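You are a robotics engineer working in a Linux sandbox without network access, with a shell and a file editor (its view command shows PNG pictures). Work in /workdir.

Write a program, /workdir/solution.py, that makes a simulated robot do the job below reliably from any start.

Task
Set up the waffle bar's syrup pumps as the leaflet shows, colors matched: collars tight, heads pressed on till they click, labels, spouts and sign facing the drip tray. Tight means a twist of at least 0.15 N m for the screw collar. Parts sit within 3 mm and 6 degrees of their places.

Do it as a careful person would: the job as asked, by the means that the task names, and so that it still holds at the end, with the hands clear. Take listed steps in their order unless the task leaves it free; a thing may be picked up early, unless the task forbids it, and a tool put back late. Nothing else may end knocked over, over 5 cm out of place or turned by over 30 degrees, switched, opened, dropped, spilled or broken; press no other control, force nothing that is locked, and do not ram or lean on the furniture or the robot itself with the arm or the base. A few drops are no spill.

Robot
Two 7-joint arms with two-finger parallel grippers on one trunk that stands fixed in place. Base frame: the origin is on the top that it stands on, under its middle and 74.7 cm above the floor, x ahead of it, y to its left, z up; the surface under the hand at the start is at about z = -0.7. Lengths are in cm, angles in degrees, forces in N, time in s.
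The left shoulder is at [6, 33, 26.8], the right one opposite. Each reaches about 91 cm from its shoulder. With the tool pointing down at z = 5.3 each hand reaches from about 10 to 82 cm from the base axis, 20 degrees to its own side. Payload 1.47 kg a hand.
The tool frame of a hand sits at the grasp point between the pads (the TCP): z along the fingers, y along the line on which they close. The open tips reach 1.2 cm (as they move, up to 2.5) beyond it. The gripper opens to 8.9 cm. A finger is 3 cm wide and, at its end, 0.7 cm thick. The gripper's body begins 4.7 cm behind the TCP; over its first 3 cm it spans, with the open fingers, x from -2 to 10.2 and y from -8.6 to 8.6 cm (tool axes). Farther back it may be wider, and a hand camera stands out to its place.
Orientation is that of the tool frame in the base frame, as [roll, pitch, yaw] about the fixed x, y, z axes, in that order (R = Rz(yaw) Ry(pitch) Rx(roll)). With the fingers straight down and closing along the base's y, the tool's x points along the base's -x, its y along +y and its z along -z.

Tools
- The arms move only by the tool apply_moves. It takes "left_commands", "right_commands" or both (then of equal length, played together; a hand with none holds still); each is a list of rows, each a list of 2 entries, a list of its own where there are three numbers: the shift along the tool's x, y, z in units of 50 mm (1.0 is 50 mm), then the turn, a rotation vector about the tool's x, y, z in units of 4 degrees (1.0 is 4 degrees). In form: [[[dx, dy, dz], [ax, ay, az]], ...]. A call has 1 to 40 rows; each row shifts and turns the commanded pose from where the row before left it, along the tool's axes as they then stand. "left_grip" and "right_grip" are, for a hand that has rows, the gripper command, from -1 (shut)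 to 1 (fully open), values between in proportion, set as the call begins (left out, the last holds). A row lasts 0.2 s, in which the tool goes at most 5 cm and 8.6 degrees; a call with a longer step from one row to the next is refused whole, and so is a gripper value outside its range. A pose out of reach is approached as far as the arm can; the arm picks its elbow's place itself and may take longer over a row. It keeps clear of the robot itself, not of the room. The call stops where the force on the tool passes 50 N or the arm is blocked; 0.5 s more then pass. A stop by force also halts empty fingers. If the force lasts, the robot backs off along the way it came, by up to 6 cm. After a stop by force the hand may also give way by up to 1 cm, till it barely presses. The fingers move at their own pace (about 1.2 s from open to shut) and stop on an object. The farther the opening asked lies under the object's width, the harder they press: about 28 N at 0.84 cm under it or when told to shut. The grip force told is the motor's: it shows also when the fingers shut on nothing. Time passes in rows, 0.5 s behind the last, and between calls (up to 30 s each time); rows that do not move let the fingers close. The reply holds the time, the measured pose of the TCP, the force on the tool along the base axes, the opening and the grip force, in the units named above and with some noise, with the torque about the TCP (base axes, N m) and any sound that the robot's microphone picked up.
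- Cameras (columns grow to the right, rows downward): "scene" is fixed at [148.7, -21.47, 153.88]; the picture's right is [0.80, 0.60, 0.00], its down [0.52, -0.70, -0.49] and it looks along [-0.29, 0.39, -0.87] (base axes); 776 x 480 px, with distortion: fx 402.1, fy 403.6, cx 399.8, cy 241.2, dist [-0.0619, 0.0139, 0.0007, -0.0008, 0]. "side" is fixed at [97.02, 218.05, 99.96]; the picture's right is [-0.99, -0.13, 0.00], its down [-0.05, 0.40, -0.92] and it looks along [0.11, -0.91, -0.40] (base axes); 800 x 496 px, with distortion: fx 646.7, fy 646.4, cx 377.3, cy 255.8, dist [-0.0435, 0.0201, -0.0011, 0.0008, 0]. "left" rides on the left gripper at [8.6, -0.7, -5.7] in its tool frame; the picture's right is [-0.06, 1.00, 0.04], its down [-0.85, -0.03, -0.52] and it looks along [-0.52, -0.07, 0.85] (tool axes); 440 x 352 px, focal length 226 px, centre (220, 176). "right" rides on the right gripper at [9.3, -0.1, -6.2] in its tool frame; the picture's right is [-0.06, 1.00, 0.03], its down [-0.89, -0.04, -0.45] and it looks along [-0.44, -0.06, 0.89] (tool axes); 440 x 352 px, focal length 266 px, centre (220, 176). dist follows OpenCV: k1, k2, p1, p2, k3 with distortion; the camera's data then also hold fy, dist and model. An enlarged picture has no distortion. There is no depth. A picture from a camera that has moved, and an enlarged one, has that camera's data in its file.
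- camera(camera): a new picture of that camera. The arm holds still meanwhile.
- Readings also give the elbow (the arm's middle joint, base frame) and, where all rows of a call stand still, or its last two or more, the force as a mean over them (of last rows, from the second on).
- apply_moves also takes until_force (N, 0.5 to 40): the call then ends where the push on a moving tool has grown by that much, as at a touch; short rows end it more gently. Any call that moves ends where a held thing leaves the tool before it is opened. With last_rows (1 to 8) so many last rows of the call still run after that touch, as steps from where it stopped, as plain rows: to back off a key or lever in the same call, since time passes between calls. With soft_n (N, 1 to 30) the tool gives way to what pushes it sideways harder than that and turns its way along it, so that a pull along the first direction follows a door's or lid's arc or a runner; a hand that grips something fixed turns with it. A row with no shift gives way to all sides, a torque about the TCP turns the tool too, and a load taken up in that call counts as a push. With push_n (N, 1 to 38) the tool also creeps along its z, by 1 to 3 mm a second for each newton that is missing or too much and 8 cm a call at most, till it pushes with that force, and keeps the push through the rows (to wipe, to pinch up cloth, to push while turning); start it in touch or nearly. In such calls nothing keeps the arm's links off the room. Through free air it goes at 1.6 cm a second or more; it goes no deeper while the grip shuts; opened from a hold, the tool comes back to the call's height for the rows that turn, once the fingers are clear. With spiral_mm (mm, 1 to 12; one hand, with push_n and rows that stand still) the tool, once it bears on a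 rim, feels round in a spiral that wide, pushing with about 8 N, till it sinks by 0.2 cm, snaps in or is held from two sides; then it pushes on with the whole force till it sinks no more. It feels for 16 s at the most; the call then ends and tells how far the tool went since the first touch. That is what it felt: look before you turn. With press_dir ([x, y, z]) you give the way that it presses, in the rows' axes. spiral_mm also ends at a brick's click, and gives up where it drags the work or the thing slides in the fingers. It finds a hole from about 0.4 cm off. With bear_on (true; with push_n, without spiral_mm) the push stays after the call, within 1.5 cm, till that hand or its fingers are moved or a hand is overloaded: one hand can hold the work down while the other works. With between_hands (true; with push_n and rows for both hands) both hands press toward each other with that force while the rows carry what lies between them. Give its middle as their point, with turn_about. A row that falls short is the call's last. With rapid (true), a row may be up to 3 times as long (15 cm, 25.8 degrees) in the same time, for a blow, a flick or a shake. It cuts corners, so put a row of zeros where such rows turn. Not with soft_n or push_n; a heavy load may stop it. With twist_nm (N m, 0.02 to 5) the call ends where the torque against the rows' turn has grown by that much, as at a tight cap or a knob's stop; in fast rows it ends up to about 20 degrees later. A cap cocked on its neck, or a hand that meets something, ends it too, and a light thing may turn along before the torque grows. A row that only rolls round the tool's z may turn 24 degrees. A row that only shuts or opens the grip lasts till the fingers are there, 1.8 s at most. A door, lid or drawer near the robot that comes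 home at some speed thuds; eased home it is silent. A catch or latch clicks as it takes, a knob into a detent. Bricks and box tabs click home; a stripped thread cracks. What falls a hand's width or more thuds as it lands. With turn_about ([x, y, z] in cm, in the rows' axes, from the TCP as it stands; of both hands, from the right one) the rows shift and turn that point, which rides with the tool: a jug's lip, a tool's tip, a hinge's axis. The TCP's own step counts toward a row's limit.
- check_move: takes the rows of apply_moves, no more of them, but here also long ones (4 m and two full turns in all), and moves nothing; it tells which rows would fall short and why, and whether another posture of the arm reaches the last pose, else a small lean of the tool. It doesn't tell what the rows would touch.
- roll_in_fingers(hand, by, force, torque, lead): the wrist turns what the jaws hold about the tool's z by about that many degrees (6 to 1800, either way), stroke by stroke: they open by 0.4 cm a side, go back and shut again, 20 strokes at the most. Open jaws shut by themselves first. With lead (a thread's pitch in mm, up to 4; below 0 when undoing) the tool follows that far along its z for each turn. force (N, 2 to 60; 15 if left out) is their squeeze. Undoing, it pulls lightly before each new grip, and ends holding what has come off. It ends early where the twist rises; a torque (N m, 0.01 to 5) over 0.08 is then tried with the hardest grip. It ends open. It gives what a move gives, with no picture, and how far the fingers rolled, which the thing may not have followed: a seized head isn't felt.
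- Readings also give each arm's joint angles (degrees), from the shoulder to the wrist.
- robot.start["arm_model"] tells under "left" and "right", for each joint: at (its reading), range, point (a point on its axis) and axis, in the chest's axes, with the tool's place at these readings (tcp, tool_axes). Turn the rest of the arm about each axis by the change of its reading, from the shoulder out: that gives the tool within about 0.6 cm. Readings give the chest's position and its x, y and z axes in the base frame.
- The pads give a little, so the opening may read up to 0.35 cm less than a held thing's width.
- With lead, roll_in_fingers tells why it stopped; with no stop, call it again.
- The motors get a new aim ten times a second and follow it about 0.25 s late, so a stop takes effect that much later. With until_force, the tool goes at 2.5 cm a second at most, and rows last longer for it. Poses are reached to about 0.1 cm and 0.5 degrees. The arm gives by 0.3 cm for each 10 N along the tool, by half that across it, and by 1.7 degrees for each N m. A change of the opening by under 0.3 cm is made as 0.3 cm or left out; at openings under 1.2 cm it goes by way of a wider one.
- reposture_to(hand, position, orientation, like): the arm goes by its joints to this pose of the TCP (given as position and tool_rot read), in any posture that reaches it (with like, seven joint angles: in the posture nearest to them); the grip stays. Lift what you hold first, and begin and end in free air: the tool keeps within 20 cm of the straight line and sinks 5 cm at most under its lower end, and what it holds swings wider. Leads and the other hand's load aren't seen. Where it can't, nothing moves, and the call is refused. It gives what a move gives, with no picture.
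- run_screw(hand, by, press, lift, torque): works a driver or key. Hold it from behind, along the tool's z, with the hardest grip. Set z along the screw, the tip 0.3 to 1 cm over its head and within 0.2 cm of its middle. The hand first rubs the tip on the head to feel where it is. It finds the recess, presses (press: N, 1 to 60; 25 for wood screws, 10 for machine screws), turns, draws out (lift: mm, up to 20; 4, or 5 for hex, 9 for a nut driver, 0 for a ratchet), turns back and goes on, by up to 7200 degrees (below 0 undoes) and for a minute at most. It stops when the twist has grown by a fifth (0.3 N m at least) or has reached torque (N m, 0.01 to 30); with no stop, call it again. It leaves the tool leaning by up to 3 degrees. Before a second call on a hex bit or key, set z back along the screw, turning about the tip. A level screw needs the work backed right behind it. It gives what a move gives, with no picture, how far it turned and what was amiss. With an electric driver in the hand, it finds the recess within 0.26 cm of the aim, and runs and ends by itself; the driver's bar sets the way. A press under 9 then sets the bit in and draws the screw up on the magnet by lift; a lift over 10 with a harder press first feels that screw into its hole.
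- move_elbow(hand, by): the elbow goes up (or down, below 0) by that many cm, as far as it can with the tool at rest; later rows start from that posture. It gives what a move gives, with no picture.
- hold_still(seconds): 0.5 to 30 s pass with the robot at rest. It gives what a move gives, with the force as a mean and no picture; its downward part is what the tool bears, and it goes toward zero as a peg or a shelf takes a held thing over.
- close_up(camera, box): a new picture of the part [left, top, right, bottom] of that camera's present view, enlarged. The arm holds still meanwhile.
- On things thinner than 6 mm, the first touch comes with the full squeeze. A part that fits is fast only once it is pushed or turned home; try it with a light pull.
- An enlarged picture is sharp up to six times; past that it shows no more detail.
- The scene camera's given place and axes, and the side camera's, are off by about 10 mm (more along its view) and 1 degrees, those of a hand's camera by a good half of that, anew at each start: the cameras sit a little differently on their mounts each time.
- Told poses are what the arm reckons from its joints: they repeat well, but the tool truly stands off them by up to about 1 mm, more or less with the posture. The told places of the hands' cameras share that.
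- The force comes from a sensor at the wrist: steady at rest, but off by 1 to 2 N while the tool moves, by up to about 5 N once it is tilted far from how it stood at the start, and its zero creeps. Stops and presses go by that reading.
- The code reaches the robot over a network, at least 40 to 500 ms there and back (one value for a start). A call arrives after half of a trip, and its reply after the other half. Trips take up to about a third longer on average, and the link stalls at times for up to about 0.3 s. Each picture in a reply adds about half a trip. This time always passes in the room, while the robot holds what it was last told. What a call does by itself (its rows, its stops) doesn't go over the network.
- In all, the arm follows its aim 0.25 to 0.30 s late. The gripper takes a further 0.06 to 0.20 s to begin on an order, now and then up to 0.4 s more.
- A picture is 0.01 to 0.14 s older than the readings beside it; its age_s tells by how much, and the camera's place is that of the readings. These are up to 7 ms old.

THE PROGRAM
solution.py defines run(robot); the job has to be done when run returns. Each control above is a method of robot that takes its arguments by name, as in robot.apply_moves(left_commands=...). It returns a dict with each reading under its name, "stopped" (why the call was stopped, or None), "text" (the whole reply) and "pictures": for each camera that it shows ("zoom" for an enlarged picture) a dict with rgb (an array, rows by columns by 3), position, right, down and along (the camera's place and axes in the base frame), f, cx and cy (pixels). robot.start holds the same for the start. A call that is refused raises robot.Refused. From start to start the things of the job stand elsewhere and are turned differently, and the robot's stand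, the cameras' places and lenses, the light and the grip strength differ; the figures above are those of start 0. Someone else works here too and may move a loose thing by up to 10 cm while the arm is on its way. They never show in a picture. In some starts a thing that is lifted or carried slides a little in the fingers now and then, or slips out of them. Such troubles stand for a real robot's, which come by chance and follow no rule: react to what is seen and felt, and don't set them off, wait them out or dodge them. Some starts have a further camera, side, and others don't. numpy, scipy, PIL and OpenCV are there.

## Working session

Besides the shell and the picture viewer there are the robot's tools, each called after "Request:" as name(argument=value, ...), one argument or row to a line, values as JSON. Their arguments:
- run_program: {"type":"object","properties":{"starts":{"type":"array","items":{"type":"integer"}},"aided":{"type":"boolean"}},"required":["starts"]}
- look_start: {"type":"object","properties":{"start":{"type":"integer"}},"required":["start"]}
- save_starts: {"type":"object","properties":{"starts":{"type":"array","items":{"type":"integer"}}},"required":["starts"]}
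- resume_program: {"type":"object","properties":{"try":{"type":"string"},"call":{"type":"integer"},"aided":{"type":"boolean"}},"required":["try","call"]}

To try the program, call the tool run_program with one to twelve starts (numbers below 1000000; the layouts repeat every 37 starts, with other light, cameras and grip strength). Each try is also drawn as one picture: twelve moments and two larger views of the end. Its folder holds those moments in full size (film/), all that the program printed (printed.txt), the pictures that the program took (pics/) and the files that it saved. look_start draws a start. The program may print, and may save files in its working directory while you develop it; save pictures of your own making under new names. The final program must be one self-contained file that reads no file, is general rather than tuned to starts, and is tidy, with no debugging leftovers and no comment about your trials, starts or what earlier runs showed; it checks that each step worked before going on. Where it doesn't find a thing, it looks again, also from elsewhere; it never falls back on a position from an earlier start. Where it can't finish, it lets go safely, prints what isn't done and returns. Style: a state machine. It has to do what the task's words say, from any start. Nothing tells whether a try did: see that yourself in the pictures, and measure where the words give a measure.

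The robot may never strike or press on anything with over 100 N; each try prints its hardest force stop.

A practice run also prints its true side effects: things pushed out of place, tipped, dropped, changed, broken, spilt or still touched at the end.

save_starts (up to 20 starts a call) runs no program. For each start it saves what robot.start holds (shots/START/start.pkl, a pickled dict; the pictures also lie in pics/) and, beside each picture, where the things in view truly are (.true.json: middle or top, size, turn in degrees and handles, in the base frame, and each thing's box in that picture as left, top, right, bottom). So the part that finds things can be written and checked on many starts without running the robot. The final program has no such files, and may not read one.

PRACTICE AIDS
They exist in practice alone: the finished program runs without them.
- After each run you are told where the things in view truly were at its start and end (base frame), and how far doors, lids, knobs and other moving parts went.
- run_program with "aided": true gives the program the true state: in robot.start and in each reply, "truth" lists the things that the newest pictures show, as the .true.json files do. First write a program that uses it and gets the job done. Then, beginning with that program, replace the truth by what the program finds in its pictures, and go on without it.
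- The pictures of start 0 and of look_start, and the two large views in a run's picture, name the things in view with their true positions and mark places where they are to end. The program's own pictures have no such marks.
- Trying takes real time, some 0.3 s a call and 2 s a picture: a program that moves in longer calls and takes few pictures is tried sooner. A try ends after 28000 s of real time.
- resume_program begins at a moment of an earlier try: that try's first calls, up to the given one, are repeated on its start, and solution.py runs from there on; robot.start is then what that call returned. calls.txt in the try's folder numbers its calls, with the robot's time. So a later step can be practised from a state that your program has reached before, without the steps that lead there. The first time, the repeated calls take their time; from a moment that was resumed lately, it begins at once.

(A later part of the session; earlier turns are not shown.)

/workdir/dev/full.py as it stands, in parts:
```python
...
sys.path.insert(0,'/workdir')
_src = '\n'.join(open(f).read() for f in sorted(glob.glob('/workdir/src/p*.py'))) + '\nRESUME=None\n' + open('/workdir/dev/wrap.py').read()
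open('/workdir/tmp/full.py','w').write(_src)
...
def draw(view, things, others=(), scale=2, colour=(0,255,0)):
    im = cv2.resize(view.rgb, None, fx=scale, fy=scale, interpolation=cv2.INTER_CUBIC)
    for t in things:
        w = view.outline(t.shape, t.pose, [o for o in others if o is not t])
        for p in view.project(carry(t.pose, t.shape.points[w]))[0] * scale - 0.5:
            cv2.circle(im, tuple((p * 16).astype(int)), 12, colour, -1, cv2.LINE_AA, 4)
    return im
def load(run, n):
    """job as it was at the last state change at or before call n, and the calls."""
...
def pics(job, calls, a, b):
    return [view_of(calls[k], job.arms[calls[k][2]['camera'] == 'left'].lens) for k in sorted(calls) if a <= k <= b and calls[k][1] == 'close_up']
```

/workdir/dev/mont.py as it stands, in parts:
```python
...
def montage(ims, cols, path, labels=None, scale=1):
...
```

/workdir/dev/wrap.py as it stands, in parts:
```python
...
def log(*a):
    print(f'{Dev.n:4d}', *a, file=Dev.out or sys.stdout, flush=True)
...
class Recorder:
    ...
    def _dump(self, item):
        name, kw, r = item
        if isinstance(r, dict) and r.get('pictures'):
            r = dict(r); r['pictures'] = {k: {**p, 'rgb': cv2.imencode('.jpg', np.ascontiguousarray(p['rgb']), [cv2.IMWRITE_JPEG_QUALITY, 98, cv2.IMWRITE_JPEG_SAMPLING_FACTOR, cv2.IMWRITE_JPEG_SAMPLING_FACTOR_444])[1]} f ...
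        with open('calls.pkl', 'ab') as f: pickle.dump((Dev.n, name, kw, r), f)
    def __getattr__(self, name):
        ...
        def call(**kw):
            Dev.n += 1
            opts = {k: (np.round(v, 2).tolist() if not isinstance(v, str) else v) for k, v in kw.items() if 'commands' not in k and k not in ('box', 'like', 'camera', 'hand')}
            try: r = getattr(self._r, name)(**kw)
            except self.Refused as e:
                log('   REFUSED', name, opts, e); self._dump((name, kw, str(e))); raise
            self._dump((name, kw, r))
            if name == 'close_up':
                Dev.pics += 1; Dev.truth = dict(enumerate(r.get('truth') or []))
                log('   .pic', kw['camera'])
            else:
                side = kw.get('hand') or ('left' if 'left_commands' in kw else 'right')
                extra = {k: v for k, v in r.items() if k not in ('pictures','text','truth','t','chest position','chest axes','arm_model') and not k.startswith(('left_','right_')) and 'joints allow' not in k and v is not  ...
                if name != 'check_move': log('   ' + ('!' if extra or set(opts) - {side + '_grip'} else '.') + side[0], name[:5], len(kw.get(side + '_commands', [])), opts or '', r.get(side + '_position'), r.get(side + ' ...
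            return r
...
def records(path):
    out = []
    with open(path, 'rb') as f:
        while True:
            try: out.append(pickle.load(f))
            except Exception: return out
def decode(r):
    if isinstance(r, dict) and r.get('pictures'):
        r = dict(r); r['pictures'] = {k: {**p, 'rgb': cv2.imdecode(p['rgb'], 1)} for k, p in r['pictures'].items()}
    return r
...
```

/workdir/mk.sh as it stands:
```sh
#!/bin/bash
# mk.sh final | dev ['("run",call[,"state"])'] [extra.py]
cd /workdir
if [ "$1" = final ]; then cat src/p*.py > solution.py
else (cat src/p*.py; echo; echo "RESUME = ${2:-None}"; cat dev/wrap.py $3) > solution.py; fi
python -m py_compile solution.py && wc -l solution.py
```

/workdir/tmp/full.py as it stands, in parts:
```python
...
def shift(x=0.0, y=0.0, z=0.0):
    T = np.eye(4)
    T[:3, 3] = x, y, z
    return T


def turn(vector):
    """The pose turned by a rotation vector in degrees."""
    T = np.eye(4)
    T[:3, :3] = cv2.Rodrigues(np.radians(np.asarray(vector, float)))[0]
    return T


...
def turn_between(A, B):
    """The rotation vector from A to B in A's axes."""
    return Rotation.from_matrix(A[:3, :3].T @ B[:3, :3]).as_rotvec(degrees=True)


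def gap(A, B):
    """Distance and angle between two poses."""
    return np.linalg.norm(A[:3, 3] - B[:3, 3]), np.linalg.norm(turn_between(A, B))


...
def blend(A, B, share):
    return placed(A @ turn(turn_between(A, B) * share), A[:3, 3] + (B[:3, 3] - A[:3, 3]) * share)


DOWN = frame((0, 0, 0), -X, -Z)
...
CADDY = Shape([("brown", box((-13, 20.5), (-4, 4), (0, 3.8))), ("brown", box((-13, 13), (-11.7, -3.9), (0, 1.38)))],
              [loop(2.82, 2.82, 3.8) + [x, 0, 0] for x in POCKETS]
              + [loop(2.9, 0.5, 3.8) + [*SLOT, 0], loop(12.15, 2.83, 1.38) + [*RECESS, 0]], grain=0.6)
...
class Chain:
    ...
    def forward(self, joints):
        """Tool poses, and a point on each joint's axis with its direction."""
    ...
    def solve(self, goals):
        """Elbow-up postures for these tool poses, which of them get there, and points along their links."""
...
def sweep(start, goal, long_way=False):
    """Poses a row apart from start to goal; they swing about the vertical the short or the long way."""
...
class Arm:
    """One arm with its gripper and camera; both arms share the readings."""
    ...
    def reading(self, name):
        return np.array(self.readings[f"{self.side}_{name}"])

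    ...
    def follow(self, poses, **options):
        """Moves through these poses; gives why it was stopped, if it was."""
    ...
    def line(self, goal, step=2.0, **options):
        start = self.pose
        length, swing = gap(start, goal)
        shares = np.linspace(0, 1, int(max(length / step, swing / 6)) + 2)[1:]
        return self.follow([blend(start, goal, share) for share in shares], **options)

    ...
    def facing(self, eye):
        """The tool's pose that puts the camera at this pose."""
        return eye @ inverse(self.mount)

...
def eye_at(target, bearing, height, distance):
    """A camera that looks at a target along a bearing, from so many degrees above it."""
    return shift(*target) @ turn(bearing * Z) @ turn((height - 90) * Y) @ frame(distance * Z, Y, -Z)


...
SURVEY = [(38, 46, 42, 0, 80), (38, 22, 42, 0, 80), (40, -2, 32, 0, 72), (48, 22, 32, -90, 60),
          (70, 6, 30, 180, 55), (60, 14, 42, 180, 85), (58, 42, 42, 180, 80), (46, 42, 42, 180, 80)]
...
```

View /workdir/runs/018_start3/film.png

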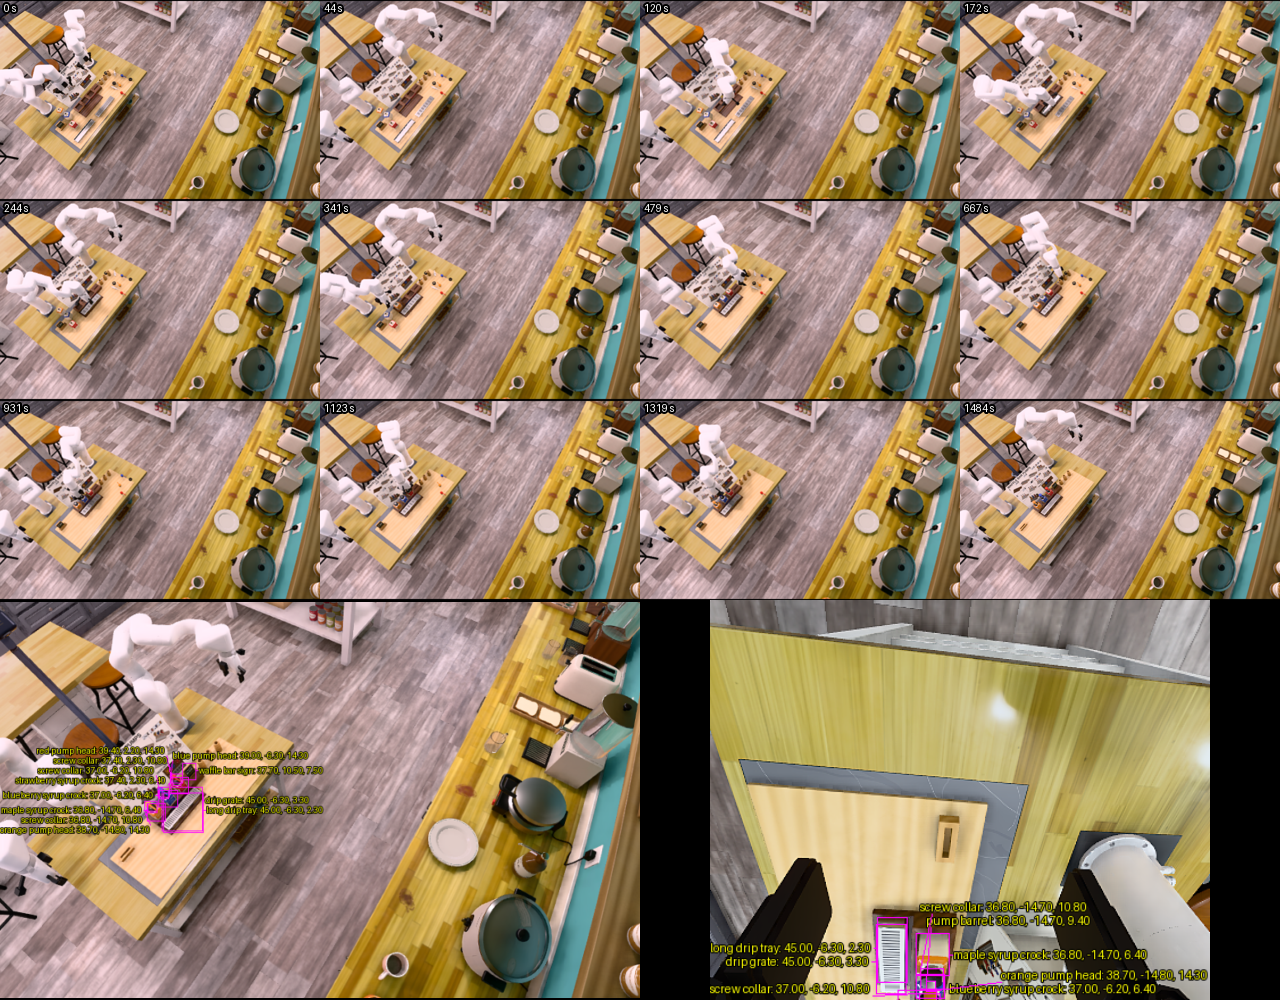

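```bash
cd /workdir; sed -i "s/and v is not None}/and v is not None and k != 'stops so far'}/" dev/wrap.py; grep "^   8 " runs/018_start0/trace.txt | head -1 | cut -c190-600; grep -E "misfit|above" runs/018_start0/trace.txt | tr '\n' ' '; echo; sed -e "s/, 'stops so far': [0-9]//; s/{'stops so far': [0-9]}//" runs/018_start3/trace.txt > tmp/t.txt; grep -E "REFUSED|TROUBLE|stopped in|leant|reach|spiral|push_n|roll_|misfit|== locate|search (tray|grate|crock|barrel|collar|head|sign)" tmp/t.txt | awk '$1>45' | grep -v "changed by as much" | sed -e 's/z\[[^]]*\]//' | cut -c1-230
```

```text
red one', 'right hand out of reach, approached as far as the arm can': 'row 8 (row 8: joint 7 at its end (1 is at the shoulder); short by 0.5 cm and 0.0 degrees)', 'the right upper arm leant on something, up to 21 N': '', 'stops so far': 1, 'stopped in row 9 (right hand)': 'the arm was blocked; the commanded pose is now the measured one'}
 101  above 0.35  102  above 0.1  109  misfit [0.59 0.29 1.19]  142  above 0.89  143  above 0.16  150  misfit [0.42 0.15 0.31]  180  above 0.94  181  above 0.17  188  misfit [0.57 0.15 0.14]  222  above 0.87  223  above 0.07  230  misfit [0.42 0.14 0.26] 
  49  search tray  [0.33, 0.28, 0.27, 0.14] [ 56.16 -29.76   0.7 ]  yaw88.1 ERR[-0.03  0.04  0.  ] tilt 0.8/0 yaw 88.0 1.3s
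  76  search tray  [0.47] [45.01 -6.31  1.45]  yaw88.3 ERR[-0.   -0.01  0.05] tilt 0.5/0 yaw 88.0 0.0s
  76  misfit [0.06 0.13 0.16]
  76 == locate [grate on the tray] right 207s
  82  search grate  [0.32, 0.21, 0.18, 0.16] [57.24 -0.9   0.6 ]  yaw88.1 ERR[-0.06 -0.09 -0.1 ] tilt 0.4/0 yaw 88.0 2.0s
 111  search grate  [0.28] [44.94 -6.21  2.62]  yaw-91.9 ERR[-0.06  0.09  0.02] tilt 0.3/0 yaw -92.0 0.1s
 111  misfit [0.11 0.09 0.03]
 111 == locate [orange crock] right 279s
 116    !r apply 14  [21.3, -33.15, 18.7] [-179.6, 16.4, -106.2] F [-0.5, 0.5, 0.1] w 8.87 {'right hand out of reach, approached as far as the arm can': "row 9 (row 9: the arm would meet the robot's body; short by 1.2 cm and 8.0 d
 117    !r apply 6  [21.27, -33.15, 18.81] [-179.6, 16.4, -106.2] F [-0.4, 0.2, -0.2] w 8.87 {'right hand out of reach, approached as far as the arm can': "row 1 (row 1: the arm would meet the robot's body; short by 2.5 cm and 0.0
 118    REFUSED reposture_to {'position': [16.14, -34.83, 32.0], 'orientation': [-179.9, 16.36, -144.72]} it found no way there; nothing moved
 118 == locate [orange crock] right 290s
 124  search crock orange [0.24, 0.07, 0.07, 0.05] [ 24.5  -27.07  -0.1 ]  yaw-163.6 ERR[-0.03  0.06  0.  ] tilt 0.5/0 yaw -164.0 1.3s
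 145    !r apply 4 {'push_n': 10, 'spiral_mm': 4, 'press_dir': [0.25, -0.0, 0.97]} [36.65, -15.15, 9.09] [179.9, 15.3, -91.6] F [-0.6, 0.0, -2.0] w 5.39 {'stopped': 'stopped in row 4 (right hand): it sank and bears again, or is he
 152  search crock orange [0.19] [ 36.81 -14.53   1.88]  yaw87.5 ERR[ 0.09  0.05 -0.02] tilt 0.4/0 yaw 88.0 0.1s
 152  misfit [0.05 0.04 0.04]
 152 == locate [blue crock] right 355s
 158  search crock blue [0.25, 0.05, 0.05, 0.04] [ 33.97 -26.96   0.68]  yaw33.5 ERR[-0.07  0.02 -0.02] tilt 0.8/0 yaw -57.0 0.9s
 179    !r apply 4 {'push_n': 10, 'spiral_mm': 4, 'press_dir': [-0.02, 0.0, 1.0]} [37.01, -6.12, 8.35] [-180.0, -0.4, 87.7] F [0.0, 0.2, -1.8] w 5.39 {'stopped': 'stopped in row 4 (right hand): it sank and bears again, or is held 
 186  search crock blue [0.24] [37.02 -5.92  1.89]  yaw87.2 ERR[-0.07  0.02 -0.01] tilt 0.7/0 yaw 88.0 0.1s
 186  misfit [0.11 0.07 0.49]
 186 == locate [red crock] right 424s
 192  search crock red [0.24, 0.05, 0.05, 0.04] [ 45.14 -30.91   0.65]  yaw-91.5 ERR[-0.06 -0.01 -0.05] tilt 0.1/0 yaw 88.0 0.9s
 213    !r apply 4 {'push_n': 10, 'spiral_mm': 4, 'press_dir': [-0.01, -0.01, 1.0]} [37.28, 2.48, 8.42] [179.8, 0.6, 87.6] F [0.1, 0.0, -1.9] w 5.39 {'stopped': 'stopped in row 4 (right hand): it sank and bears again, or is held f
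 220  search crock red [0.25] [37.25  2.48  1.83]  yaw87.1 ERR[-0.05  0.03 -0.07] tilt 0.7/0 yaw 88.0 0.0s
 220  misfit [0.07 0.01 0.78]
 220 == locate [barrel on the orange crock] right 493s
 227  search barrel  [0.38, 0.08, 0.04, 0.02] [58.49 21.51  1.04]  yaw-76.4 ERR[-0.09  0.03  0.02] tilt 81.2/81 yaw -80.0 0.6s
 259  search barrel  [0.21] [ 36.82 -14.64   4.27]  yaw61.1 ERR[-0.08  0.07 -0.03] tilt 0.1/0 yaw -25.0 0.0s
 259  misfit [0.09 0.04 0.  ]
 259 == locate [barrel on the blue crock] left 590s
 266  search barrel  [0.34, 0.08, 0.02] [38.35 39.07  0.89]  yaw47.0 ERR[-0.04 -0.03 -0.04] tilt 80.2/80 yaw 44.0 0.5s
 295  search barrel  [0.22] [36.79 -6.16  4.26]  yaw-140.3 ERR[-0.08  0.1  -0.04] tilt 0.7/0 yaw 129.0 0.0s
 295  misfit [0.23 0.03 0.  ]
 295 == locate [barrel on the red crock] left 679s
 301  search barrel  [0.31, 0.1, 0.08, 0.08] [32.16 14.07  1.01]  yaw166.4 ERR[-0.03  0.11 -0.01] tilt 81.2/81 yaw 162.0 1.3s
 329  search barrel  [0.23] [37.28  2.42  4.27]  yaw60.3 ERR[-0.11  0.02 -0.03] tilt 0.1/0 yaw -45.0 0.0s
 329  misfit [0.04 0.03 0.  ]
 329 == locate [collar on the barrel on the orange crock] left 768s
 335  search collar  [0.39] [33.27 31.05  0.77]  yaw-12.9 ERR[-0.13  0.05  0.07] tilt 0.5/0 yaw -72.0 0.8s
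 365    !l roll_ 0 {'by': 540, 'force': 15, 'torque': 0.25, 'lead': 3.0} [36.64, -14.52, 12.85] [179.6, -0.3, 177.9] F [-0.6, -0.6, 0.4] w 5.52 {'fingers rolled': 540.0, 'strokes': 4}
 366    !l roll_ 0 {'by': 540, 'force': 15, 'torque': 0.25, 'lead': 3.0} [36.69, -14.54, 12.75] [179.2, -0.2, -140.3] F [-0.5, -0.6, 0.2] w 5.52 {'stopped': 'the twist at the wrist rose to the torque asked for', 'fingers rolled': 
 372  search collar  [0.2] [ 36.65 -14.55  10.03]  yaw30.7 ERR[-0.03  0.04  0.03] tilt 1.4/0 yaw -63.0 0.0s
 372  misfit [0.16 0.09 0.  ]
 372 == locate [collar on the barrel on the blue crock] left 974s
 378  search collar  [0.44] [49.1  24.96  0.74]  yaw151.1 ERR[-0.11 -0.04  0.04] tilt 0.8/0 yaw -51.0 0.6s
 408    !l roll_ 0 {'by': 540, 'force': 15, 'torque': 0.25, 'lead': 3.0} [37.02, -6.05, 12.87] [179.6, -0.4, -167.3] F [-0.6, -0.6, 0.5] w 5.67 {'fingers rolled': 540.0, 'strokes': 4}
 409    !l roll_ 0 {'by': 540, 'force': 15, 'torque': 0.25, 'lead': 3.0} [36.97, -6.06, 12.8] [179.5, -0.8, -131.8] F [-0.4, -0.3, 0.3] w 5.64 {'stopped': 'the twist at the wrist rose to the torque asked for', 'fingers rolled': 18
 415  search collar  [0.42] [36.95 -6.11 10.04]  yaw-169.1 ERR[-0.03  0.09  0.04] tilt 1.3/0 yaw 126.0 0.0s
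 415  misfit [0.14 0.1  0.  ]
 415 == locate [collar on the barrel on the red crock] left 1189s
 421  search collar  [0.32, 0.03] [61.18 37.2   0.67]  yaw169.8 ERR[-0.11  0.01  0.01] tilt 22.2/23 yaw 98.0 1.0s
 450    !l roll_ 0 {'by': 540, 'force': 15, 'torque': 0.25, 'lead': 3.0} [37.29, 2.37, 12.74] [179.0, 0.1, -46.8] F [-0.7, -0.6, 0.0] w 5.64 {'fingers rolled': 540.0, 'strokes': 5}
 451    !l roll_ 0 {'by': 540, 'force': 15, 'torque': 0.25, 'lead': 3.0} [37.44, 2.44, 12.68] [179.7, 1.0, -7.8] F [-0.7, -0.5, 0.2] w 5.52 {'stopped': 'the twist at the wrist rose to the torque asked for', 'fingers rolled': 178.0
 457  search collar  [0.26] [37.27  2.48 10.06]  yaw145.6 ERR[-0.    0.06  0.06] tilt 1.8/0 yaw -50.0 0.0s
 457  misfit [0.04 0.11 0.  ]
 457 == locate [orange head] left 1403s
 463  search head orange [0.42] [56.37 25.55  0.7 ]  yaw-110.2 ERR[-0.08  0.   -0.03] tilt 3.0/0 yaw -111.0 0.6s
 484    !l apply 4 {'push_n': 10, 'spiral_mm': 4, 'press_dir': [-0.03, 0.0, 1.0]} [36.84, -14.69, 17.02] [179.7, -1.2, 177.4] F [-0.4, -1.0, 0.9] w 2.79 {'stopped': 'stopped in row 4 (left hand): it sank and bears again, or is hel
 485    !l apply 12 {'push_n': 24, 'press_dir': [-0.03, 0.0, 1.0]} [36.92, -14.83, 16.8] [179.9, -0.8, 177.3] F [-4.7, 7.0, 24.8] w 2.79 
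 491    !l apply 14 {'push_n': 38} [36.92, -14.96, 17.93] [-179.6, 0.1, 178.2] F [-0.9, -0.8, 0.0] w 0.0 {'stopped': 'stopped in row 6 (left hand): the force on the tool passed its limit at 50 N (the readings are from after the st
 497  search head orange [0.33] [ 36.72 -14.64  12.96]  yaw87.8 ERR[ 0.01  0.1  -0.07] tilt 1.0/1 yaw 87.0 0.0s
 497  misfit [ 0.1  -0.01  0.52]
 497 == locate [blue head] left 1531s
 504  search head blue [0.37] [51.12 36.5   0.68]  yaw93.4 ERR[-0.12 -0.   -0.02] tilt 1.7/0 yaw 93.0 0.6s
 525    !l apply 12 {'push_n': 24, 'press_dir': [0.02, -0.01, 1.0]} [36.97, -6.22, 16.82] [179.5, 0.6, -1.6] F [-4.7, 5.2, 24.9] w 2.79 {'stops so far': '1, the hardest at 50 N'}
 531    !l apply 14 {'push_n': 38} [36.98, -6.31, 17.94] [-179.8, -0.3, -1.8] F [-0.8, -1.0, 0.2] w 0.0 {'stopped': 'stopped in row 6 (left hand): the force on the tool passed its limit at 68 N (the readings are from after the sto
 537  search head blue [0.35] [36.98 -6.12 13.04]  yaw88.5 ERR[-0.03  0.06 -0.  ] tilt 3.2/2 yaw 88.0 0.0s
 537  misfit [0.17 0.08 3.73]
 537 == locate [red head] left 1646s
 543  search head red [0.37] [63.15 19.39  0.67]  yaw91.0 ERR[-0.07 -0.01 -0.06] tilt 1.9/0 yaw 90.0 0.8s
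 564    !l apply 12 {'push_n': 24, 'press_dir': [0.01, -0.0, 1.0]} [37.63, 2.24, 16.75] [179.9, 0.1, -2.0] F [-5.6, 4.7, 23.2] w 2.76 {'stops so far': '2, the hardest at 68 N'}
 570    !l apply 14 {'push_n': 38} [37.61, 2.28, 17.99] [-179.9, -0.3, -2.1] F [-0.9, -0.8, 0.1] w 0.0 {'stopped': 'stopped in row 5 (left hand): the force on the tool passed its limit at 65 N (the readings are from after the stop
 576  search head red [0.4] [37.42  2.28 13.06]  yaw87.5 ERR[-0.02  0.04 -0.03] tilt 2.5/2 yaw 88.0 0.0s
 576  misfit [0.16 0.11 0.29]
 576 == locate [sign] left 1753s
 583  search sign  [0.27, 0.17, 0.13, 0.11] [ 35.39 -37.53   1.05]  yaw87.2 ERR[-0.01  0.07 -0.05] tilt 0.1/0 yaw 86.0 0.9s
 604    !r apply 4 {'push_n': 10, 'spiral_mm': 4, 'press_dir': [0.0, 0.0, 1.0]} [37.72, 10.53, 11.49] [-179.8, 0.2, 87.6] F [0.0, -0.3, 0.1] w 0.81 {'stopped': 'stopped in row 4 (right hand): it sank and bears again, or is held fr
 611  search sign  [0.24] [37.67 10.51  2.47]  yaw87.8 ERR[-0.02  0.02 -0.03] tilt 0.2/0 yaw 88.0 0.0s
 611  misfit [0.14 0.03 0.34]
```

```bash
cd /workdir; grep -n -E "heard" runs/018_start*/trace.txt | cut -c1-330; sed -n '/^ 52[2-7] /p;/^ 53[01] /p' tmp/t.txt | cut -c1-260; sed -n '/^ 10[0-3] /p;/^ 14[1-3] /p' runs/018_start0/trace.txt | cut -c1-420; cat > dev/t_x.py <<'E'
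from dev.full import *
for run in ('018_start0','018_start3'):
    last = None
    for n, name, kw, r in records(f'runs/{run}/calls.pkl'):
        if isinstance(r, dict):
            for t in r.get('truth') or []:
                if 'caddy' in t['name'] and (t['centre'], t['yaw']) != last: last = (t['centre'], t['yaw']); print(run, n, last)
E
python -m dev.t_x; sed -n '330,372p' runs/018_start3/calls.txt | awk '{printf "%s:%s ", $1, $2}'
```

```text
runs/018_start3/trace.txt:842: 491    !l apply 14 {'push_n': 38} [36.92, -14.96, 17.93] [-179.6, 0.1, 178.2] F [-0.9, -0.8, 0.0] w 0.0 {'stopped': 'stopped in row 6 (left hand): the force on the tool passed its limit at 50 N (the readings are from after the stop); the commanded pose is now the measured one', 'heard': 'snap', 'st
runs/018_start3/trace.txt:910: 531    !l apply 14 {'push_n': 38} [36.98, -6.31, 17.94] [-179.8, -0.3, -1.8] F [-0.8, -1.0, 0.2] w 0.0 {'stopped': 'stopped in row 6 (left hand): the force on the tool passed its limit at 68 N (the readings are from after the stop); the commanded pose is now the measured one', 'heard': 'snap', 'sto
runs/018_start3/trace.txt:976: 570    !l apply 14 {'push_n': 38} [37.61, 2.28, 17.99] [-179.9, -0.3, -2.1] F [-0.9, -0.8, 0.1] w 0.0 {'stopped': 'stopped in row 5 (left hand): the force on the tool passed its limit at 65 N (the readings are from after the stop); the commanded pose is now the measured one', 'heard': 'snap', 'stop
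 522    !l apply 2  [36.87, -6.12, 18.77] [179.8, 1.2, -1.7] F [-0.9, -0.7, 0.1] w 2.79 {'stops so far': '1, the hardest at 50 N'}
 523    !l apply 2  [36.8, -6.04, 18.85] [179.8, 1.2, -2.2] F [-0.8, -0.8, 0.2] w 2.79 {'stops so far': '1, the hardest at 50 N'}
 523 == insert [blue head] left 1593s
 524    !l apply 17 {'until_force': 4} [36.85, -6.08, 17.5] [179.7, 1.1, -1.6] F [-0.2, -1.6, 1.2] w 2.79 {'stopped': "stopped in row 15 (left hand): the force on the tool changed by as much as was asked; the commanded pose now lies on the row's line, as far a
 524  above 1.11
 524  above 1.11
 525    !l apply 12 {'push_n': 24, 'press_dir': [0.02, -0.01, 1.0]} [36.97, -6.22, 16.82] [179.5, 0.6, -1.6] F [-4.7, 5.2, 24.9] w 2.79 {'stops so far': '1, the hardest at 50 N'}
 526    !l apply 1 {'left_grip': 0.12} [36.93, -6.17, 16.82] [179.5, 0.6, -1.6] F [-0.9, -0.8, 0.1] w 5.05 {'stops so far': '1, the hardest at 50 N'}
 527    !l apply 8  [36.87, -6.07, 21.47] [179.7, 1.3, -1.6] F [-0.9, -0.7, 0.0] w 5.05 {'stops so far': '1, the hardest at 50 N'}
 527 == press [blue head] left 1620s
 530    !l apply 22 {'until_force': 4} [36.83, -6.07, 18.36] [-179.9, -0.1, -1.7] F [-1.0, -0.5, 0.6] w 0.0 {'stopped': "stopped in row 20 (left hand): the force on the tool changed by as much as was asked; the commanded pose now lies on the row's line, as far
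 531    !l apply 14 {'push_n': 38} [36.98, -6.31, 17.94] [-179.8, -0.3, -1.8] F [-0.8, -1.0, 0.2] w 0.0 {'stopped': 'stopped in row 6 (left hand): the force on the tool passed its limit at 68 N (the readings are from after the stop); the commanded pose is now 
 100    !r apply 2  [52.16, 4.98, 5.6] [179.9, -1.6, 93.5] F [0.1, 0.0, -1.3] w 0.27 {'stops so far': 1}
 100 == insert [tray] right 241s
 101    !r apply 19 {'until_force': 4} [52.17, 4.99, 4.2] [-180.0, -1.5, 94.1] F [0.2, -0.1, -0.4] w 0.27 {'stopped': "stopped in row 16 (right hand): the force on the tool changed by as much as was asked; the commanded pose now lies on the row's line, as far along as the tool got", 'stops so far': 1, 'stopped in row 16 (right hand)': "the force on the tool changed by as much as was asked; the commanded pose now lies
 101  above 0.35
 102    !r apply 4 {'push_n': 10, 'spiral_mm': 4, 'press_dir': [-0.03, 0.0, 1.0]} [51.77, 4.64, 3.99] [179.1, -1.5, 93.9] F [4.3, -6.9, 8.3] w 0.33 {'the right tool went since the first touch': [-0.42, -0.45, -0.15], 'stops so far': 1}
 102  above 0.1
 103    !r apply 1 {'right_grip': -0.44} [51.79, 4.63, 3.99] [179.1, -1.5, 93.8] F [0.0, 0.0, 0.5] w 2.49 {'stops so far': 1}
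 141    !l apply 2  [52.25, 5.2, 5.64] [-179.7, -1.5, -84.5] F [0.6, -0.2, -1.3] w 0.27 {'stops so far': 1}
 141 == insert [tray] left 339s
 142    !l apply 18 {'until_force': 4} [52.21, 5.26, 4.9] [-179.7, -0.9, -84.4] F [0.4, -0.1, 0.4] w 0.27 {'stopped': "stopped in row 11 (left hand): the force on the tool changed by as much as was asked; the commanded pose now lies on the row's line, as far along as the tool got", 'stops so far': 1, 'stopped in row 11 (left hand)': "the force on the tool changed by as much as was asked; the commanded pose now lies o
 142  above 0.89
 143    !l apply 4 {'push_n': 10, 'spiral_mm': 4, 'press_dir': [-0.02, 0.01, 1.0]} [51.7, 5.27, 4.15] [180.0, -2.4, -84.9] F [-0.1, 0.1, 0.5] w 0.27 {'stopped': 'stopped in row 4 (left hand): it sank and bears again, or is held from two sides; the commanded pose is now the measured one', 'the left tool went since the first touch': [-0.51, -0.01, -0.76], 'stops so far': 1, 'stopped in row 4 (left hand)': 'it sank and 
 143  above 0.16
018_start0 0 ([45.3, 8.3, 2.0], 95.0)
018_start0 108 ([45.1, 7.9, 2.0], 94.0)
018_start0 149 ([44.8, 8.2, 2.0], 95.0)
018_start3 0 ([41.0, -2.5, 2.6], 88.0)
018_start3 486 ([41.1, -2.5, 2.6], 88.0)
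330:715.2 331:721.6 332:721.8 333:724.6 334:724.9 335:729.5 336:731.6 337:731.9 338:733.1 339:734.5 340:735.6 341:736.8 342:739.8 343:741.4 344:744.0 345:744.2 346:749.4 347:751.0 348:752.2 349:753.4 350:753.6 351:755.0 352:756.1 353:757.3 354:766.1 355:767.6 356:769.2 357:771.5 358:772.7 359:774.0 360:777.9 361:779.1 362:780.3 363:781.5 364:813.2 365:839.1 366:841.6 367:843.2 368:847.9 369:848.2 370:853.0 371:853.3 372:857.4 
```

```bash
cd /workdir
python - <<'E'
s = open('/workdir/dev/wrap.py').read()
s = s.replace("                if name != 'check_move': log(", "                extra = {k: (v.split('hand): ')[-1].split('; the comm')[0].replace('the force on the tool changed by as much as was asked', 'TOUCH') if isinstance(v, str) else v) for k, v in extra.items() if not k.startswith('stopped in')}\n                if name != 'check_move': log(")
open('/workdir/dev/wrap.py','w').write(s)
E
grep -E "above|since the" tmp/t.txt | sed -E "s/.*since the first touch': (\[[^]]*\]).*/spiral \1/" | tr '\n' ' '; echo; cat > dev/t_x.py <<'E'
from dev.full import *
R = records('runs/018_start3/calls.pkl'); rd = dict(R[0][3]); A = {s: Arm(None, s, rd) for s in ('left','right')}
aim = {s: a.pose for s, a in A.items()}; t = 0
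for n, name, kw, r in R[1:]:
    if not isinstance(r, dict): continue
    rd.update(r); side = kw.get('hand') or kw.get('camera') or ('left' if 'left_commands' in kw else 'right'); a = A[side]
    for d, w in kw.get(side+'_commands', []): aim[side] = aim[side] @ shift(*np.array(d)*5) @ turn(np.array(w)*4)
    if name not in ('apply_moves','close_up') or r['stopped']: aim[side] = a.pose
    q, ok, sp = a.chain.solve([a.pose])
    if 77 <= n <= 104 or (n < 40 and name != 'close_up' and side == 'right'): print(n, name[:5], len(kw.get(side+'_commands', [])), f"{r['t']-t:.1f}s", (a.pose - aim[side])[:3,3], turn_between(aim[side], a.pose).round(1), a.reading('joint angles').round().astype(int), q[0].round().astype(int), a.reading('elbow').round().astype(int))
    t = r['t']
E
python -m dev.t_x | sed 's/  */ /g'
```

```text
  69  above 0.2   69  above 0.2  104  above 0.26  104  above 0.26  144  above 2.41 spiral [-0.13, -0.02, -2.25]  145  above 0.13  178  above 2.31 spiral [-0.1, -0.01, -2.21]  179  above 0.09  212  above 2.26 spiral [-0.12, 0.0, -2.19]  213  above 0.08  252  above 0.11  252  above 0.11  287  above 0.14  287  above 0.14  322  above 0.11  322  above 0.11  356  above 0.7  356  above 0.7  399  above 0.67  399  above 0.67  441  above 0.77  441  above 0.77  483  above 1.39 spiral [-0.14, 0.08, -0.8]  484  above 0.63  524  above 1.11  524  above 1.11  563  above 1.07  563  above 1.07  603  above 1.79 spiral [0.02, -0.11, -1.74]  604  above 0.06 
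2 apply 1 1.0s [ 0. 0. -0.01] [0. 0. 0.] [ 53 -19 -15 116 -5 83 -141] [ 35 -18 0 116 0 82 -145] [ 4 -38 56]
3 apply 12 3.4s [-0.02 -0.05 -0.02] [ 0. 0.2 -0.2] [ 91 -21 -92 94 -22 108 -176] [-15 3 0 95 -7 103 168] [ 11 -44 54]Traceback (most recent call last):
  File "<frozen runpy>", line 203, in _run_module_as_main
  File "<frozen runpy>", line 88, in _run_code
  File "/workdir/dev/t_x.py", line 11, in <module>
    t = r['t']
        ~^^^^^
KeyError: 't'
```

```bash
cd /workdir; sed -i "s/r\['t'\]/rd['t']/g" dev/t_x.py; echo "print([k for k in R[4][3]], R[4][1], R[4][3]['text'])" >> dev/t_x.py; python -m dev.t_x | sed 's/  */ /g'
```

```text
2 apply 1 1.0s [ 0. 0. -0.01] [0. 0. 0.] [ 53 -19 -15 116 -5 83 -141] [ 35 -18 0 116 0 82 -145] [ 4 -38 56]
3 apply 12 3.4s [-0.02 -0.05 -0.02] [ 0. 0.2 -0.2] [ 91 -21 -92 94 -22 108 -176] [-15 3 0 95 -7 103 168] [ 11 -44 54]
5 apply 8 3.1s [-0.02 -0.05 -0.01] [-0.1 0.1 0.1] [ 116 -23 -88 95 -13 105 -144] [ 13 2 0 96 4 103 -162] [ 16 -41 54]
7 apply 9 3.1s [-0.02 0.01 -0.02] [-0.1 0.1 0. ] [ 170 -40 -112 83 -26 90 -118] [ 36 23 1 84 7 86 -140] [ 27 -32 48]
9 apply 35 8.3s [-0.05 -0.06 -0.04] [-0.1 -0.1 0.1] [ 140 4 -116 114 1 67 118] [ 26 -2 0 114 -2 67 121] [ 9 -30 56]
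11 apply 13 3.8s [-0.03 -0.07 -0.03] [-0. -0.4 0.1] [ 170 -47 -117 68 -37 89 50] [25 32 0 70 3 81 30] [ 29 -33 45]
13 apply 5 2.4s [-0.06 -0.05 -0.06] [ 0. 0. -0.1] [ 98 -23 -63 118 -42 55 56] [ 25 -9 0 120 -14 45 37] [ 12 -42 55]
15 apply 10 3.2s [-0.06 -0.13 -0.05] [ 0.2 -0.3 0. ] [ 71 -52 -59 122 -50 71 30] [-13 -18 0 125 8 52 -12] [ 3 -55 47]
16 move_ 0 1.8s [0. 0. 0.] [0. 0. 0.] [ 20 -21 -29 125 -7 52 -1] [-12 -18 0 125 8 52 -12] [ 1 -38 56]
18 apply 5 2.2s [-0.01 -0.03 -0.01] [-0.3 0.3 0. ] [ 12 -47 -22 143 -14 60 2] [-17 -43 -1 143 8 59 -16] [-11 -38 51]
20 apply 13 3.9s [ 0.03 -0.04 -0.01] [0.1 0. 0.1] [-14 -18 -22 122 -7 75 56] [-40 -17 0 122 0 75 50] [ 1 -34 56]
77 apply 5 2.4s [-0.01 0.04 0.05] [ 0.1 0.3 -0.2] [ 15 14 5 115 17 43 113] [ 18 14 3 115 18 44 113] [ 18 -29 54]
78 close 0 0.0s [-0.01 0.04 0.05] [ 0.1 0.3 -0.2] [ 15 14 5 115 17 43 113] [ 18 14 3 115 18 44 113] [ 18 -29 54]
79 apply 34 8.1s [-0.06 0.01 -0.06] [ 0.4 -0.4 0.1] [ 9 19 40 111 -35 54 -88] [ 47 15 -3 112 -20 49 -97] [ 19 -28 53]
80 close 0 0.0s [-0.06 0.01 -0.06] [ 0.4 -0.4 0.1] [ 9 19 40 111 -35 54 -88] [ 47 15 -3 112 -20 49 -97] [ 19 -28 53]
81 apply 14 4.1s [-0.07 0.03 -0.05] [-0.1 -0.1 0.3] [ 24 50 23 54 -17 83 -13] [ 35 48 0 55 0 82 -20] [ 28 -21 42]
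82 close 0 0.0s [-0.07 0.03 -0.05] [-0.1 -0.1 0.3] [ 24 50 23 54 -17 83 -13] [ 35 48 0 55 0 82 -20] [ 28 -21 42]
83 apply 1 4.4s [-0.06 0.01 -0.05] [-0.2 -0.1 0.2] [ 24 50 23 54 -17 83 -13] [ 35 48 0 55 0 82 -20] [ 28 -21 42]
84 apply 6 2.0s [-0.03 -0.05 -0.01] [ 0.1 -0.3 0.1] [ 9 40 29 92 -22 54 -43] [ 32 36 0 93 0 52 -56] [ 28 -27 46]
85 close 0 0.0s [-0.03 -0.05 -0.01] [ 0.1 -0.3 0.1] [ 9 40 29 92 -22 54 -43] [ 32 36 0 93 0 52 -56] [ 28 -27 46]
86 apply 1 1.6s [-0.01 -0.04 0. ] [ 0.1 -0.4 0.2] [ 9 40 29 92 -22 54 -43] [ 32 36 0 93 0 52 -56] [ 27 -27 46]
87 apply 3 1.4s [-0.02 -0.05 -0.06] [-0.1 -0.3 0.2] [ 9 41 28 93 -23 52 -42] [ 32 37 0 94 0 49 -56] [ 28 -27 46]
88 apply 2 1.1s [-0.03 -0.03 0.01] [-0.3 -0.2 0.1] [ 9 41 28 93 -23 52 -42] [ 32 37 0 94 0 49 -56] [ 28 -27 46]
89 apply 2 1.2s [-0.05 -0.01 -0.04] [-0.1 -0.4 0.1] [ 10 41 28 92 -23 53 -42] [ 32 37 0 93 0 50 -56] [ 28 -27 46]
90 apply 11 3.0s [-0.04 0.01 0.05] [-0.3 -0.3 0.1] [ 9 44 29 93 -26 50 -41] [ 32 39 0 94 0 46 -56] [ 29 -27 45]
91 apply 1 2.1s [-0.07 0. 0.03] [-0.2 -0.3 0.1] [ 9 44 29 93 -26 50 -41] [ 32 39 0 94 0 46 -56] [ 29 -27 45]
92 apply 9 2.6s [-0.09 0.02 0.06] [-0.2 -0.3 0.1] [ 8 40 30 93 -24 53 -42] [ 32 36 0 94 0 50 -56] [ 28 -27 46]
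93 close 0 0.0s [-0.09 0.02 0.06] [-0.2 -0.3 0.1] [ 8 40 30 93 -24 53 -42] [ 32 36 0 94 0 50 -56] [ 28 -27 46]
94 apply 27 6.8s [-0.11 0.02 0.06] [ 0.2 0.3 -0.3] [ 28 13 7 126 -4 42 129] [ 35 13 0 126 -2 42 127] [ 16 -27 54]
95 apply 3 1.4s [-0.1 0.02 0.05] [ 0.1 0.4 -0.2] [ 28 15 7 126 -4 40 130] [ 35 15 0 126 -2 40 128] [ 17 -27 54]
96 close 0 0.0s [-0.1 0.02 0.05] [ 0.1 0.4 -0.2] [ 28 15 7 126 -4 40 130] [ 35 15 0 126 -2 40 128] [ 17 -27 54]
97 apply 2 1.6s [-0.11 -0.02 0.09] [0.1 0.2 0.1] [ 27 14 7 127 -3 39 129] [ 34 14 0 127 0 39 127] [ 17 -27 54]
98 apply 2 1.2s [-0.1 -0.06 0.02] [0.2 0.2 0.1] [ 27 14 7 127 -3 39 129] [ 34 14 0 127 0 39 127] [ 17 -27 54]
99 apply 2 1.2s [-0.07 0.03 0.08] [0.4 0.3 0.1] [ 28 14 7 127 -3 39 129] [ 35 14 0 127 0 39 127] [ 17 -27 54]
100 close 0 0.0s [-0.07 0.03 0.08] [0.4 0.3 0.1] [ 28 14 7 127 -3 39 129] [ 35 14 0 127 0 39 127] [ 17 -27 54]
101 apply 2 1.6s [-0.12 0.01 0.07] [0.4 0.4 0.2] [ 28 14 7 127 -3 39 129] [ 35 14 0 127 0 39 127] [ 17 -27 54]
102 apply 2 1.2s [-0.17 0. 0.04] [0.5 0.4 0.2] [ 28 14 7 127 -3 39 129] [ 35 14 0 127 0 39 127] [ 17 -27 54]
103 apply 2 1.1s [-0.11 -0.01 0.02] [-0.2 0.2 0.3] [ 27 15 7 127 -2 39 128] [ 34 15 0 127 1 39 126] [ 17 -27 54]
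104 apply 17 3.6s [0. 0. 0.] [0. 0. 0.] [ 28 16 7 128 -3 37 129] [ 35 16 0 128 0 37 127] [ 17 -26 54]
['stopped', 'text', '1.00 times; it has an f, cx and cy of its own', 'truth', 'pictures'] close_up 1.00 times; it has an f, cx and cy of its own
```

```bash
cd /workdir; cat > dev/e7.py <<'E'

def run(robot):
    rd = dict(robot.start); a = Arm(robot, 'right', rd); b = Arm(robot, 'left', rd)
    def rp(arm, T):
        q, ok, sp = arm.chain.solve([T]); q0, t0, P0 = arm.reading('joint angles'), rd['t'], arm.pose; w = time.time()
        path = arm.chain.forward(np.linspace(q0, q[0], 21))[0]
        dev = max(np.linalg.norm(p[:3,3] - blend(P0, T, s)[:3,3]) for p, s in zip(path, np.linspace(0,1,21)))
        try: r = arm.call('reposture_to', hand=arm.side, position=list(T[:3,3]), like=list(q[0]), orientation=list(Rotation.from_matrix(T[:3,:3]).as_euler('xyz', degrees=True)))
        except robot.Refused as e: print('refused', T[:3,3], e); return
        print(f"{rd['t']-t0:.1f}s real {time.time()-w:.1f} dq", (q[0]-q0).round().astype(int), f'dev {dev:.1f} low {path[:,2,3].min():.1f} len {gap(P0,T)[0]:.0f} off', (arm.reading('joint angles')-q[0]).round().astype(int), np.round(gap(arm.pose, T),2), {k: v for k, v in r.items() if k not in robot.start})
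    rp(b, shift(36,58,30) @ turn(-90*Z) @ DOWN)
    for x, y, z, be, h in SURVEY[:5]: rp(a, a.facing(eye_at((x,-y,z), -be+10, h, 0)))
    for be, h in ((180,54),(60,54),(300,42),(200,66),(190,66)): rp(a, a.facing(eye_at((60,-17,1), be, h, 24)))
    rp(a, shift(60,-3,8) @ DOWN); rp(a, shift(58,-3,4) @ DOWN)
    rp(a, shift(55,-1,20) @ DOWN); rp(a, shift(55,-1,1.0) @ DOWN)
    w = time.time(); t0 = rd['t']; a.line(shift(55,-1,20) @ DOWN); a.follow(sweep(a.pose, a.pose @ turn(-170*Z))); print(rd['t'] - t0, time.time() - w)
E
./mk.sh dev None dev/e7.py
```

```text
1515 solution.py
```

Request:
run_program(
  starts=[0],
  aided=true,
)

```text
start 0: the program ran to its end; ended at 55 s after 17 calls; force stops 1, the hardest at 87 N; side effects: none; picture: runs/019_start0/film.png
truly, at the start (base frame, cm): maple syrup crock middle [33.7, -31.8, 3.8], turned -36.0 degrees; blueberry syrup crock middle [58.6, -36.5, 3.8], turned -59.0 degrees; strawberry syrup crock middle [52.7, -19.5, 4.6], turned 95.0 degrees; pump barrel middle [32.1, 38.9, 0.9], turned 45.0 degrees; pump barrel middle [34.2, 32.3, 1.1], turned 25.0 degrees; pump barrel middle [44.7, 40.8, 1.1], turned 18.0 degrees; long drip tray middle [63.6, -17.1, 1.0], turned 95.0 degrees; drip grate middle [61.2, 11.8, 0.8], turned 95.0 degrees; waffle bar sign middle [43.8, -27.2, 5.5], turned -85.0 degrees; screw collar middle [68.3, 14.1, 0.9], turned 134.0 degrees; screw collar middle [42.4, 33.3, 0.9], turned 91.0 degrees; screw collar middle [49.1, 47.8, 0.9], turned 50.0 degrees; orange pump head middle [56.1, 39.6, 1.3], turned -94.0 degrees; blue pump head middle [42.7, 47.4, 1.3], turned 109.0 degrees; red pump head middle [64.6, 41.5, 1.3], turned 103.0 degrees; syrup caddy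 middle [45.3, 8.3, 2.0], turned 95.0 degrees
truly, at the end (base frame, cm): maple syrup crock middle [33.7, -31.8, 3.8], turned -36.0 degrees; blueberry syrup crock middle [58.6, -36.5, 3.8], turned -59.0 degrees; strawberry syrup crock middle [52.7, -19.5, 4.6], turned 95.0 degrees; pump barrel middle [32.1, 38.9, 0.9], turned 45.0 degrees; pump barrel middle [34.2, 32.3, 1.1], turned 25.0 degrees; pump barrel middle [44.7, 40.8, 1.1], turned 18.0 degrees; long drip tray middle [63.6, -17.1, 1.0], turned 95.0 degrees; drip grate middle [61.2, 11.8, 0.8], turned 95.0 degrees; waffle bar sign middle [43.8, -27.2, 5.5], turned -85.0 degrees; screw collar middle [68.3, 14.1, 0.9], turned 134.0 degrees; screw collar middle [42.4, 33.3, 0.9], turned 91.0 degrees; screw collar middle [49.1, 47.8, 0.9], turned 50.0 degrees; orange pump head middle [56.1, 39.6, 1.3], turned -94.0 degrees; blue pump head middle [42.7, 47.4, 1.3], turned 109.0 degrees; red pump head middle [64.6, 41.5, 1.3], turned 103.0 degrees; syrup board middle [52.5, 8.1, 2.9], turned 95.0 degrees
4.8s real 3.3 dq [-88  12  26  -5  13  -5 203] dev 4.1 low 30.0 len 34 off [ 1  0 -1  0  0  0  0] [0.05 0.2 ] {}
6.7s real 4.4 dq [-18 -11 -26   0   0  26 302] dev 4.3 low 27.1 len 37 off [ 6  0 -6  0  0  0  0] [0.04 0.25] {}
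7.3s real 5.7 dq [  23    1    6   -2    8    0 -331] dev 1.8 low 33.4 len 24 off [-77   1  78   0  -1   0   2] [0.02 0.25] {}
2.6s real 2.3 dq [ 99  21 -77 -14   3 -18  20] dev 3.6 low 24.5 len 26 off [-2  0  3  0 -1  0  1] [0.04 0.11] {}
5.9s real 4.3 dq [-11 -28  -4  34   0 -12 255] dev 1.3 low 24.6 len 17 off [ 7  0 -7  0  0  0  0] [0.03 0.27] {}
2.6s real 2.2 dq [ -8  39   7 -52  -3  21 -90] dev 1.8 low 25.3 len 15 off [0 0 0 0 0 0 0] [0.06 0.19] {}
1.0s real 0.8 dq [-10   3   0  10   0 -12   0] dev 0.5 low 15.9 len 14 off [ 0  0  0 -1  0  1  0] [0.08 0.4 ] {}
3.0s real 2.1 dq [ -4 -25   1  41  10 -30 110] dev 0.9 low 15.9 len 7 off [ 2  0 -2  0  0  0  0] [0.06 0.24] {}
4.7s real 3.3 dq [  22    9   -3  -10  -36    7 -199] dev 0.7 low 14.5 len 10 off [-2  0  2  0 -1  0  1] [0.04 0.22] {}
2.3s real 1.5 dq [-16   0   2  -4  24   0  71] dev 0.3 low 14.7 len 8 off [0 0 0 0 0 0 0] [0.07 0.2 ] {}
1.1s real 1.0 dq [ 0  0  0  0 -1  0 11] dev 0.0 low 16.3 len 0 off [ 1  0 -2  0  1  0 -1] [0.06 0.35] {}
3.8s real 2.8 dq [  11   17    2  -13    1   -2 -154] dev 0.7 low 8.0 len 17 off [-1  0  2  0 -2  0  1] [0.06 0.3 ] {}
1.0s real 0.8 dq [ 2  1 -2  6  2 -7  0] dev 0.1 low 4.0 len 4 off [-2  0  2  0 -2  0  1] [0.04 0.24] {}
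1.2s real 1.2 dq [  5 -15  -2  -5   2  19   2] dev 0.7 low 4.0 len 16 off [-2  0  3  0 -2  0  1] [0.02 0.3 ] {}
1.5s real 1.2 dq [  2  16  -3   9   2 -24  -1] dev 1.0 low 1.0 len 19 off [ 0 -1  0 -2  0  4  0] [1.65 1.16] {'stops so far': '1, the hardest at 87 N', 'stopped (right hand)': 'the force on the tool passed its limit at 87 N (the readings are from after the stop); the commanded pose is now the measured one'}
5.299999999999997 4.4177024364471436
```

```bash
cd /workdir
python - <<'E'
s = open('/workdir/dev/wrap.py').read()
s = s.replace("""        name, kw, r = item
""", """        name, kw, r = item
        if isinstance(r, dict):
            self._rd = {**self.__dict__.get('_rd', {}), **{k: v for k, v in r.items() if k.startswith(('left_', 'right_'))}}; r = {**self._rd, **r}
""")
s = s.replace("""            except Exception: return out
""", """            except Exception: return out
            if isinstance(out[-1], tuple) and isinstance(out[-1][3], dict) and 'left_position' not in out[-1][3]:
                out[-1][3].update({k: v for k, v in [o for o in out[:-1] if isinstance(o[3], dict)][-1][3].items() if k.startswith(('left_', 'right_'))})
""")
open('/workdir/dev/wrap.py','w').write(s)
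E
cat > dev/v.py <<'E'
"""python -m dev.v RUN a b [n] [scale] [raw]: pictures of calls a..b with the things as known at call n (default b)."""
from dev.full import *
run, a, b = sys.argv[1], int(sys.argv[2]), int(sys.argv[3])
n = int(sys.argv[4]) if len(sys.argv) > 4 else b
sc = float(sys.argv[5]) if len(sys.argv) > 5 else 1
job, calls, st = load(run, n); V = pics(job, calls, a, b)
T = [] if len(sys.argv) > 6 else job.things
montage([draw(v, T, T) for v in V], min(len(V), int(4 / sc)), 'tmp/m.png', [v.n for v in V], sc / 2)
E
python -m dev.v 018_start0 69 76 73 1
```

```text
(no output)
```

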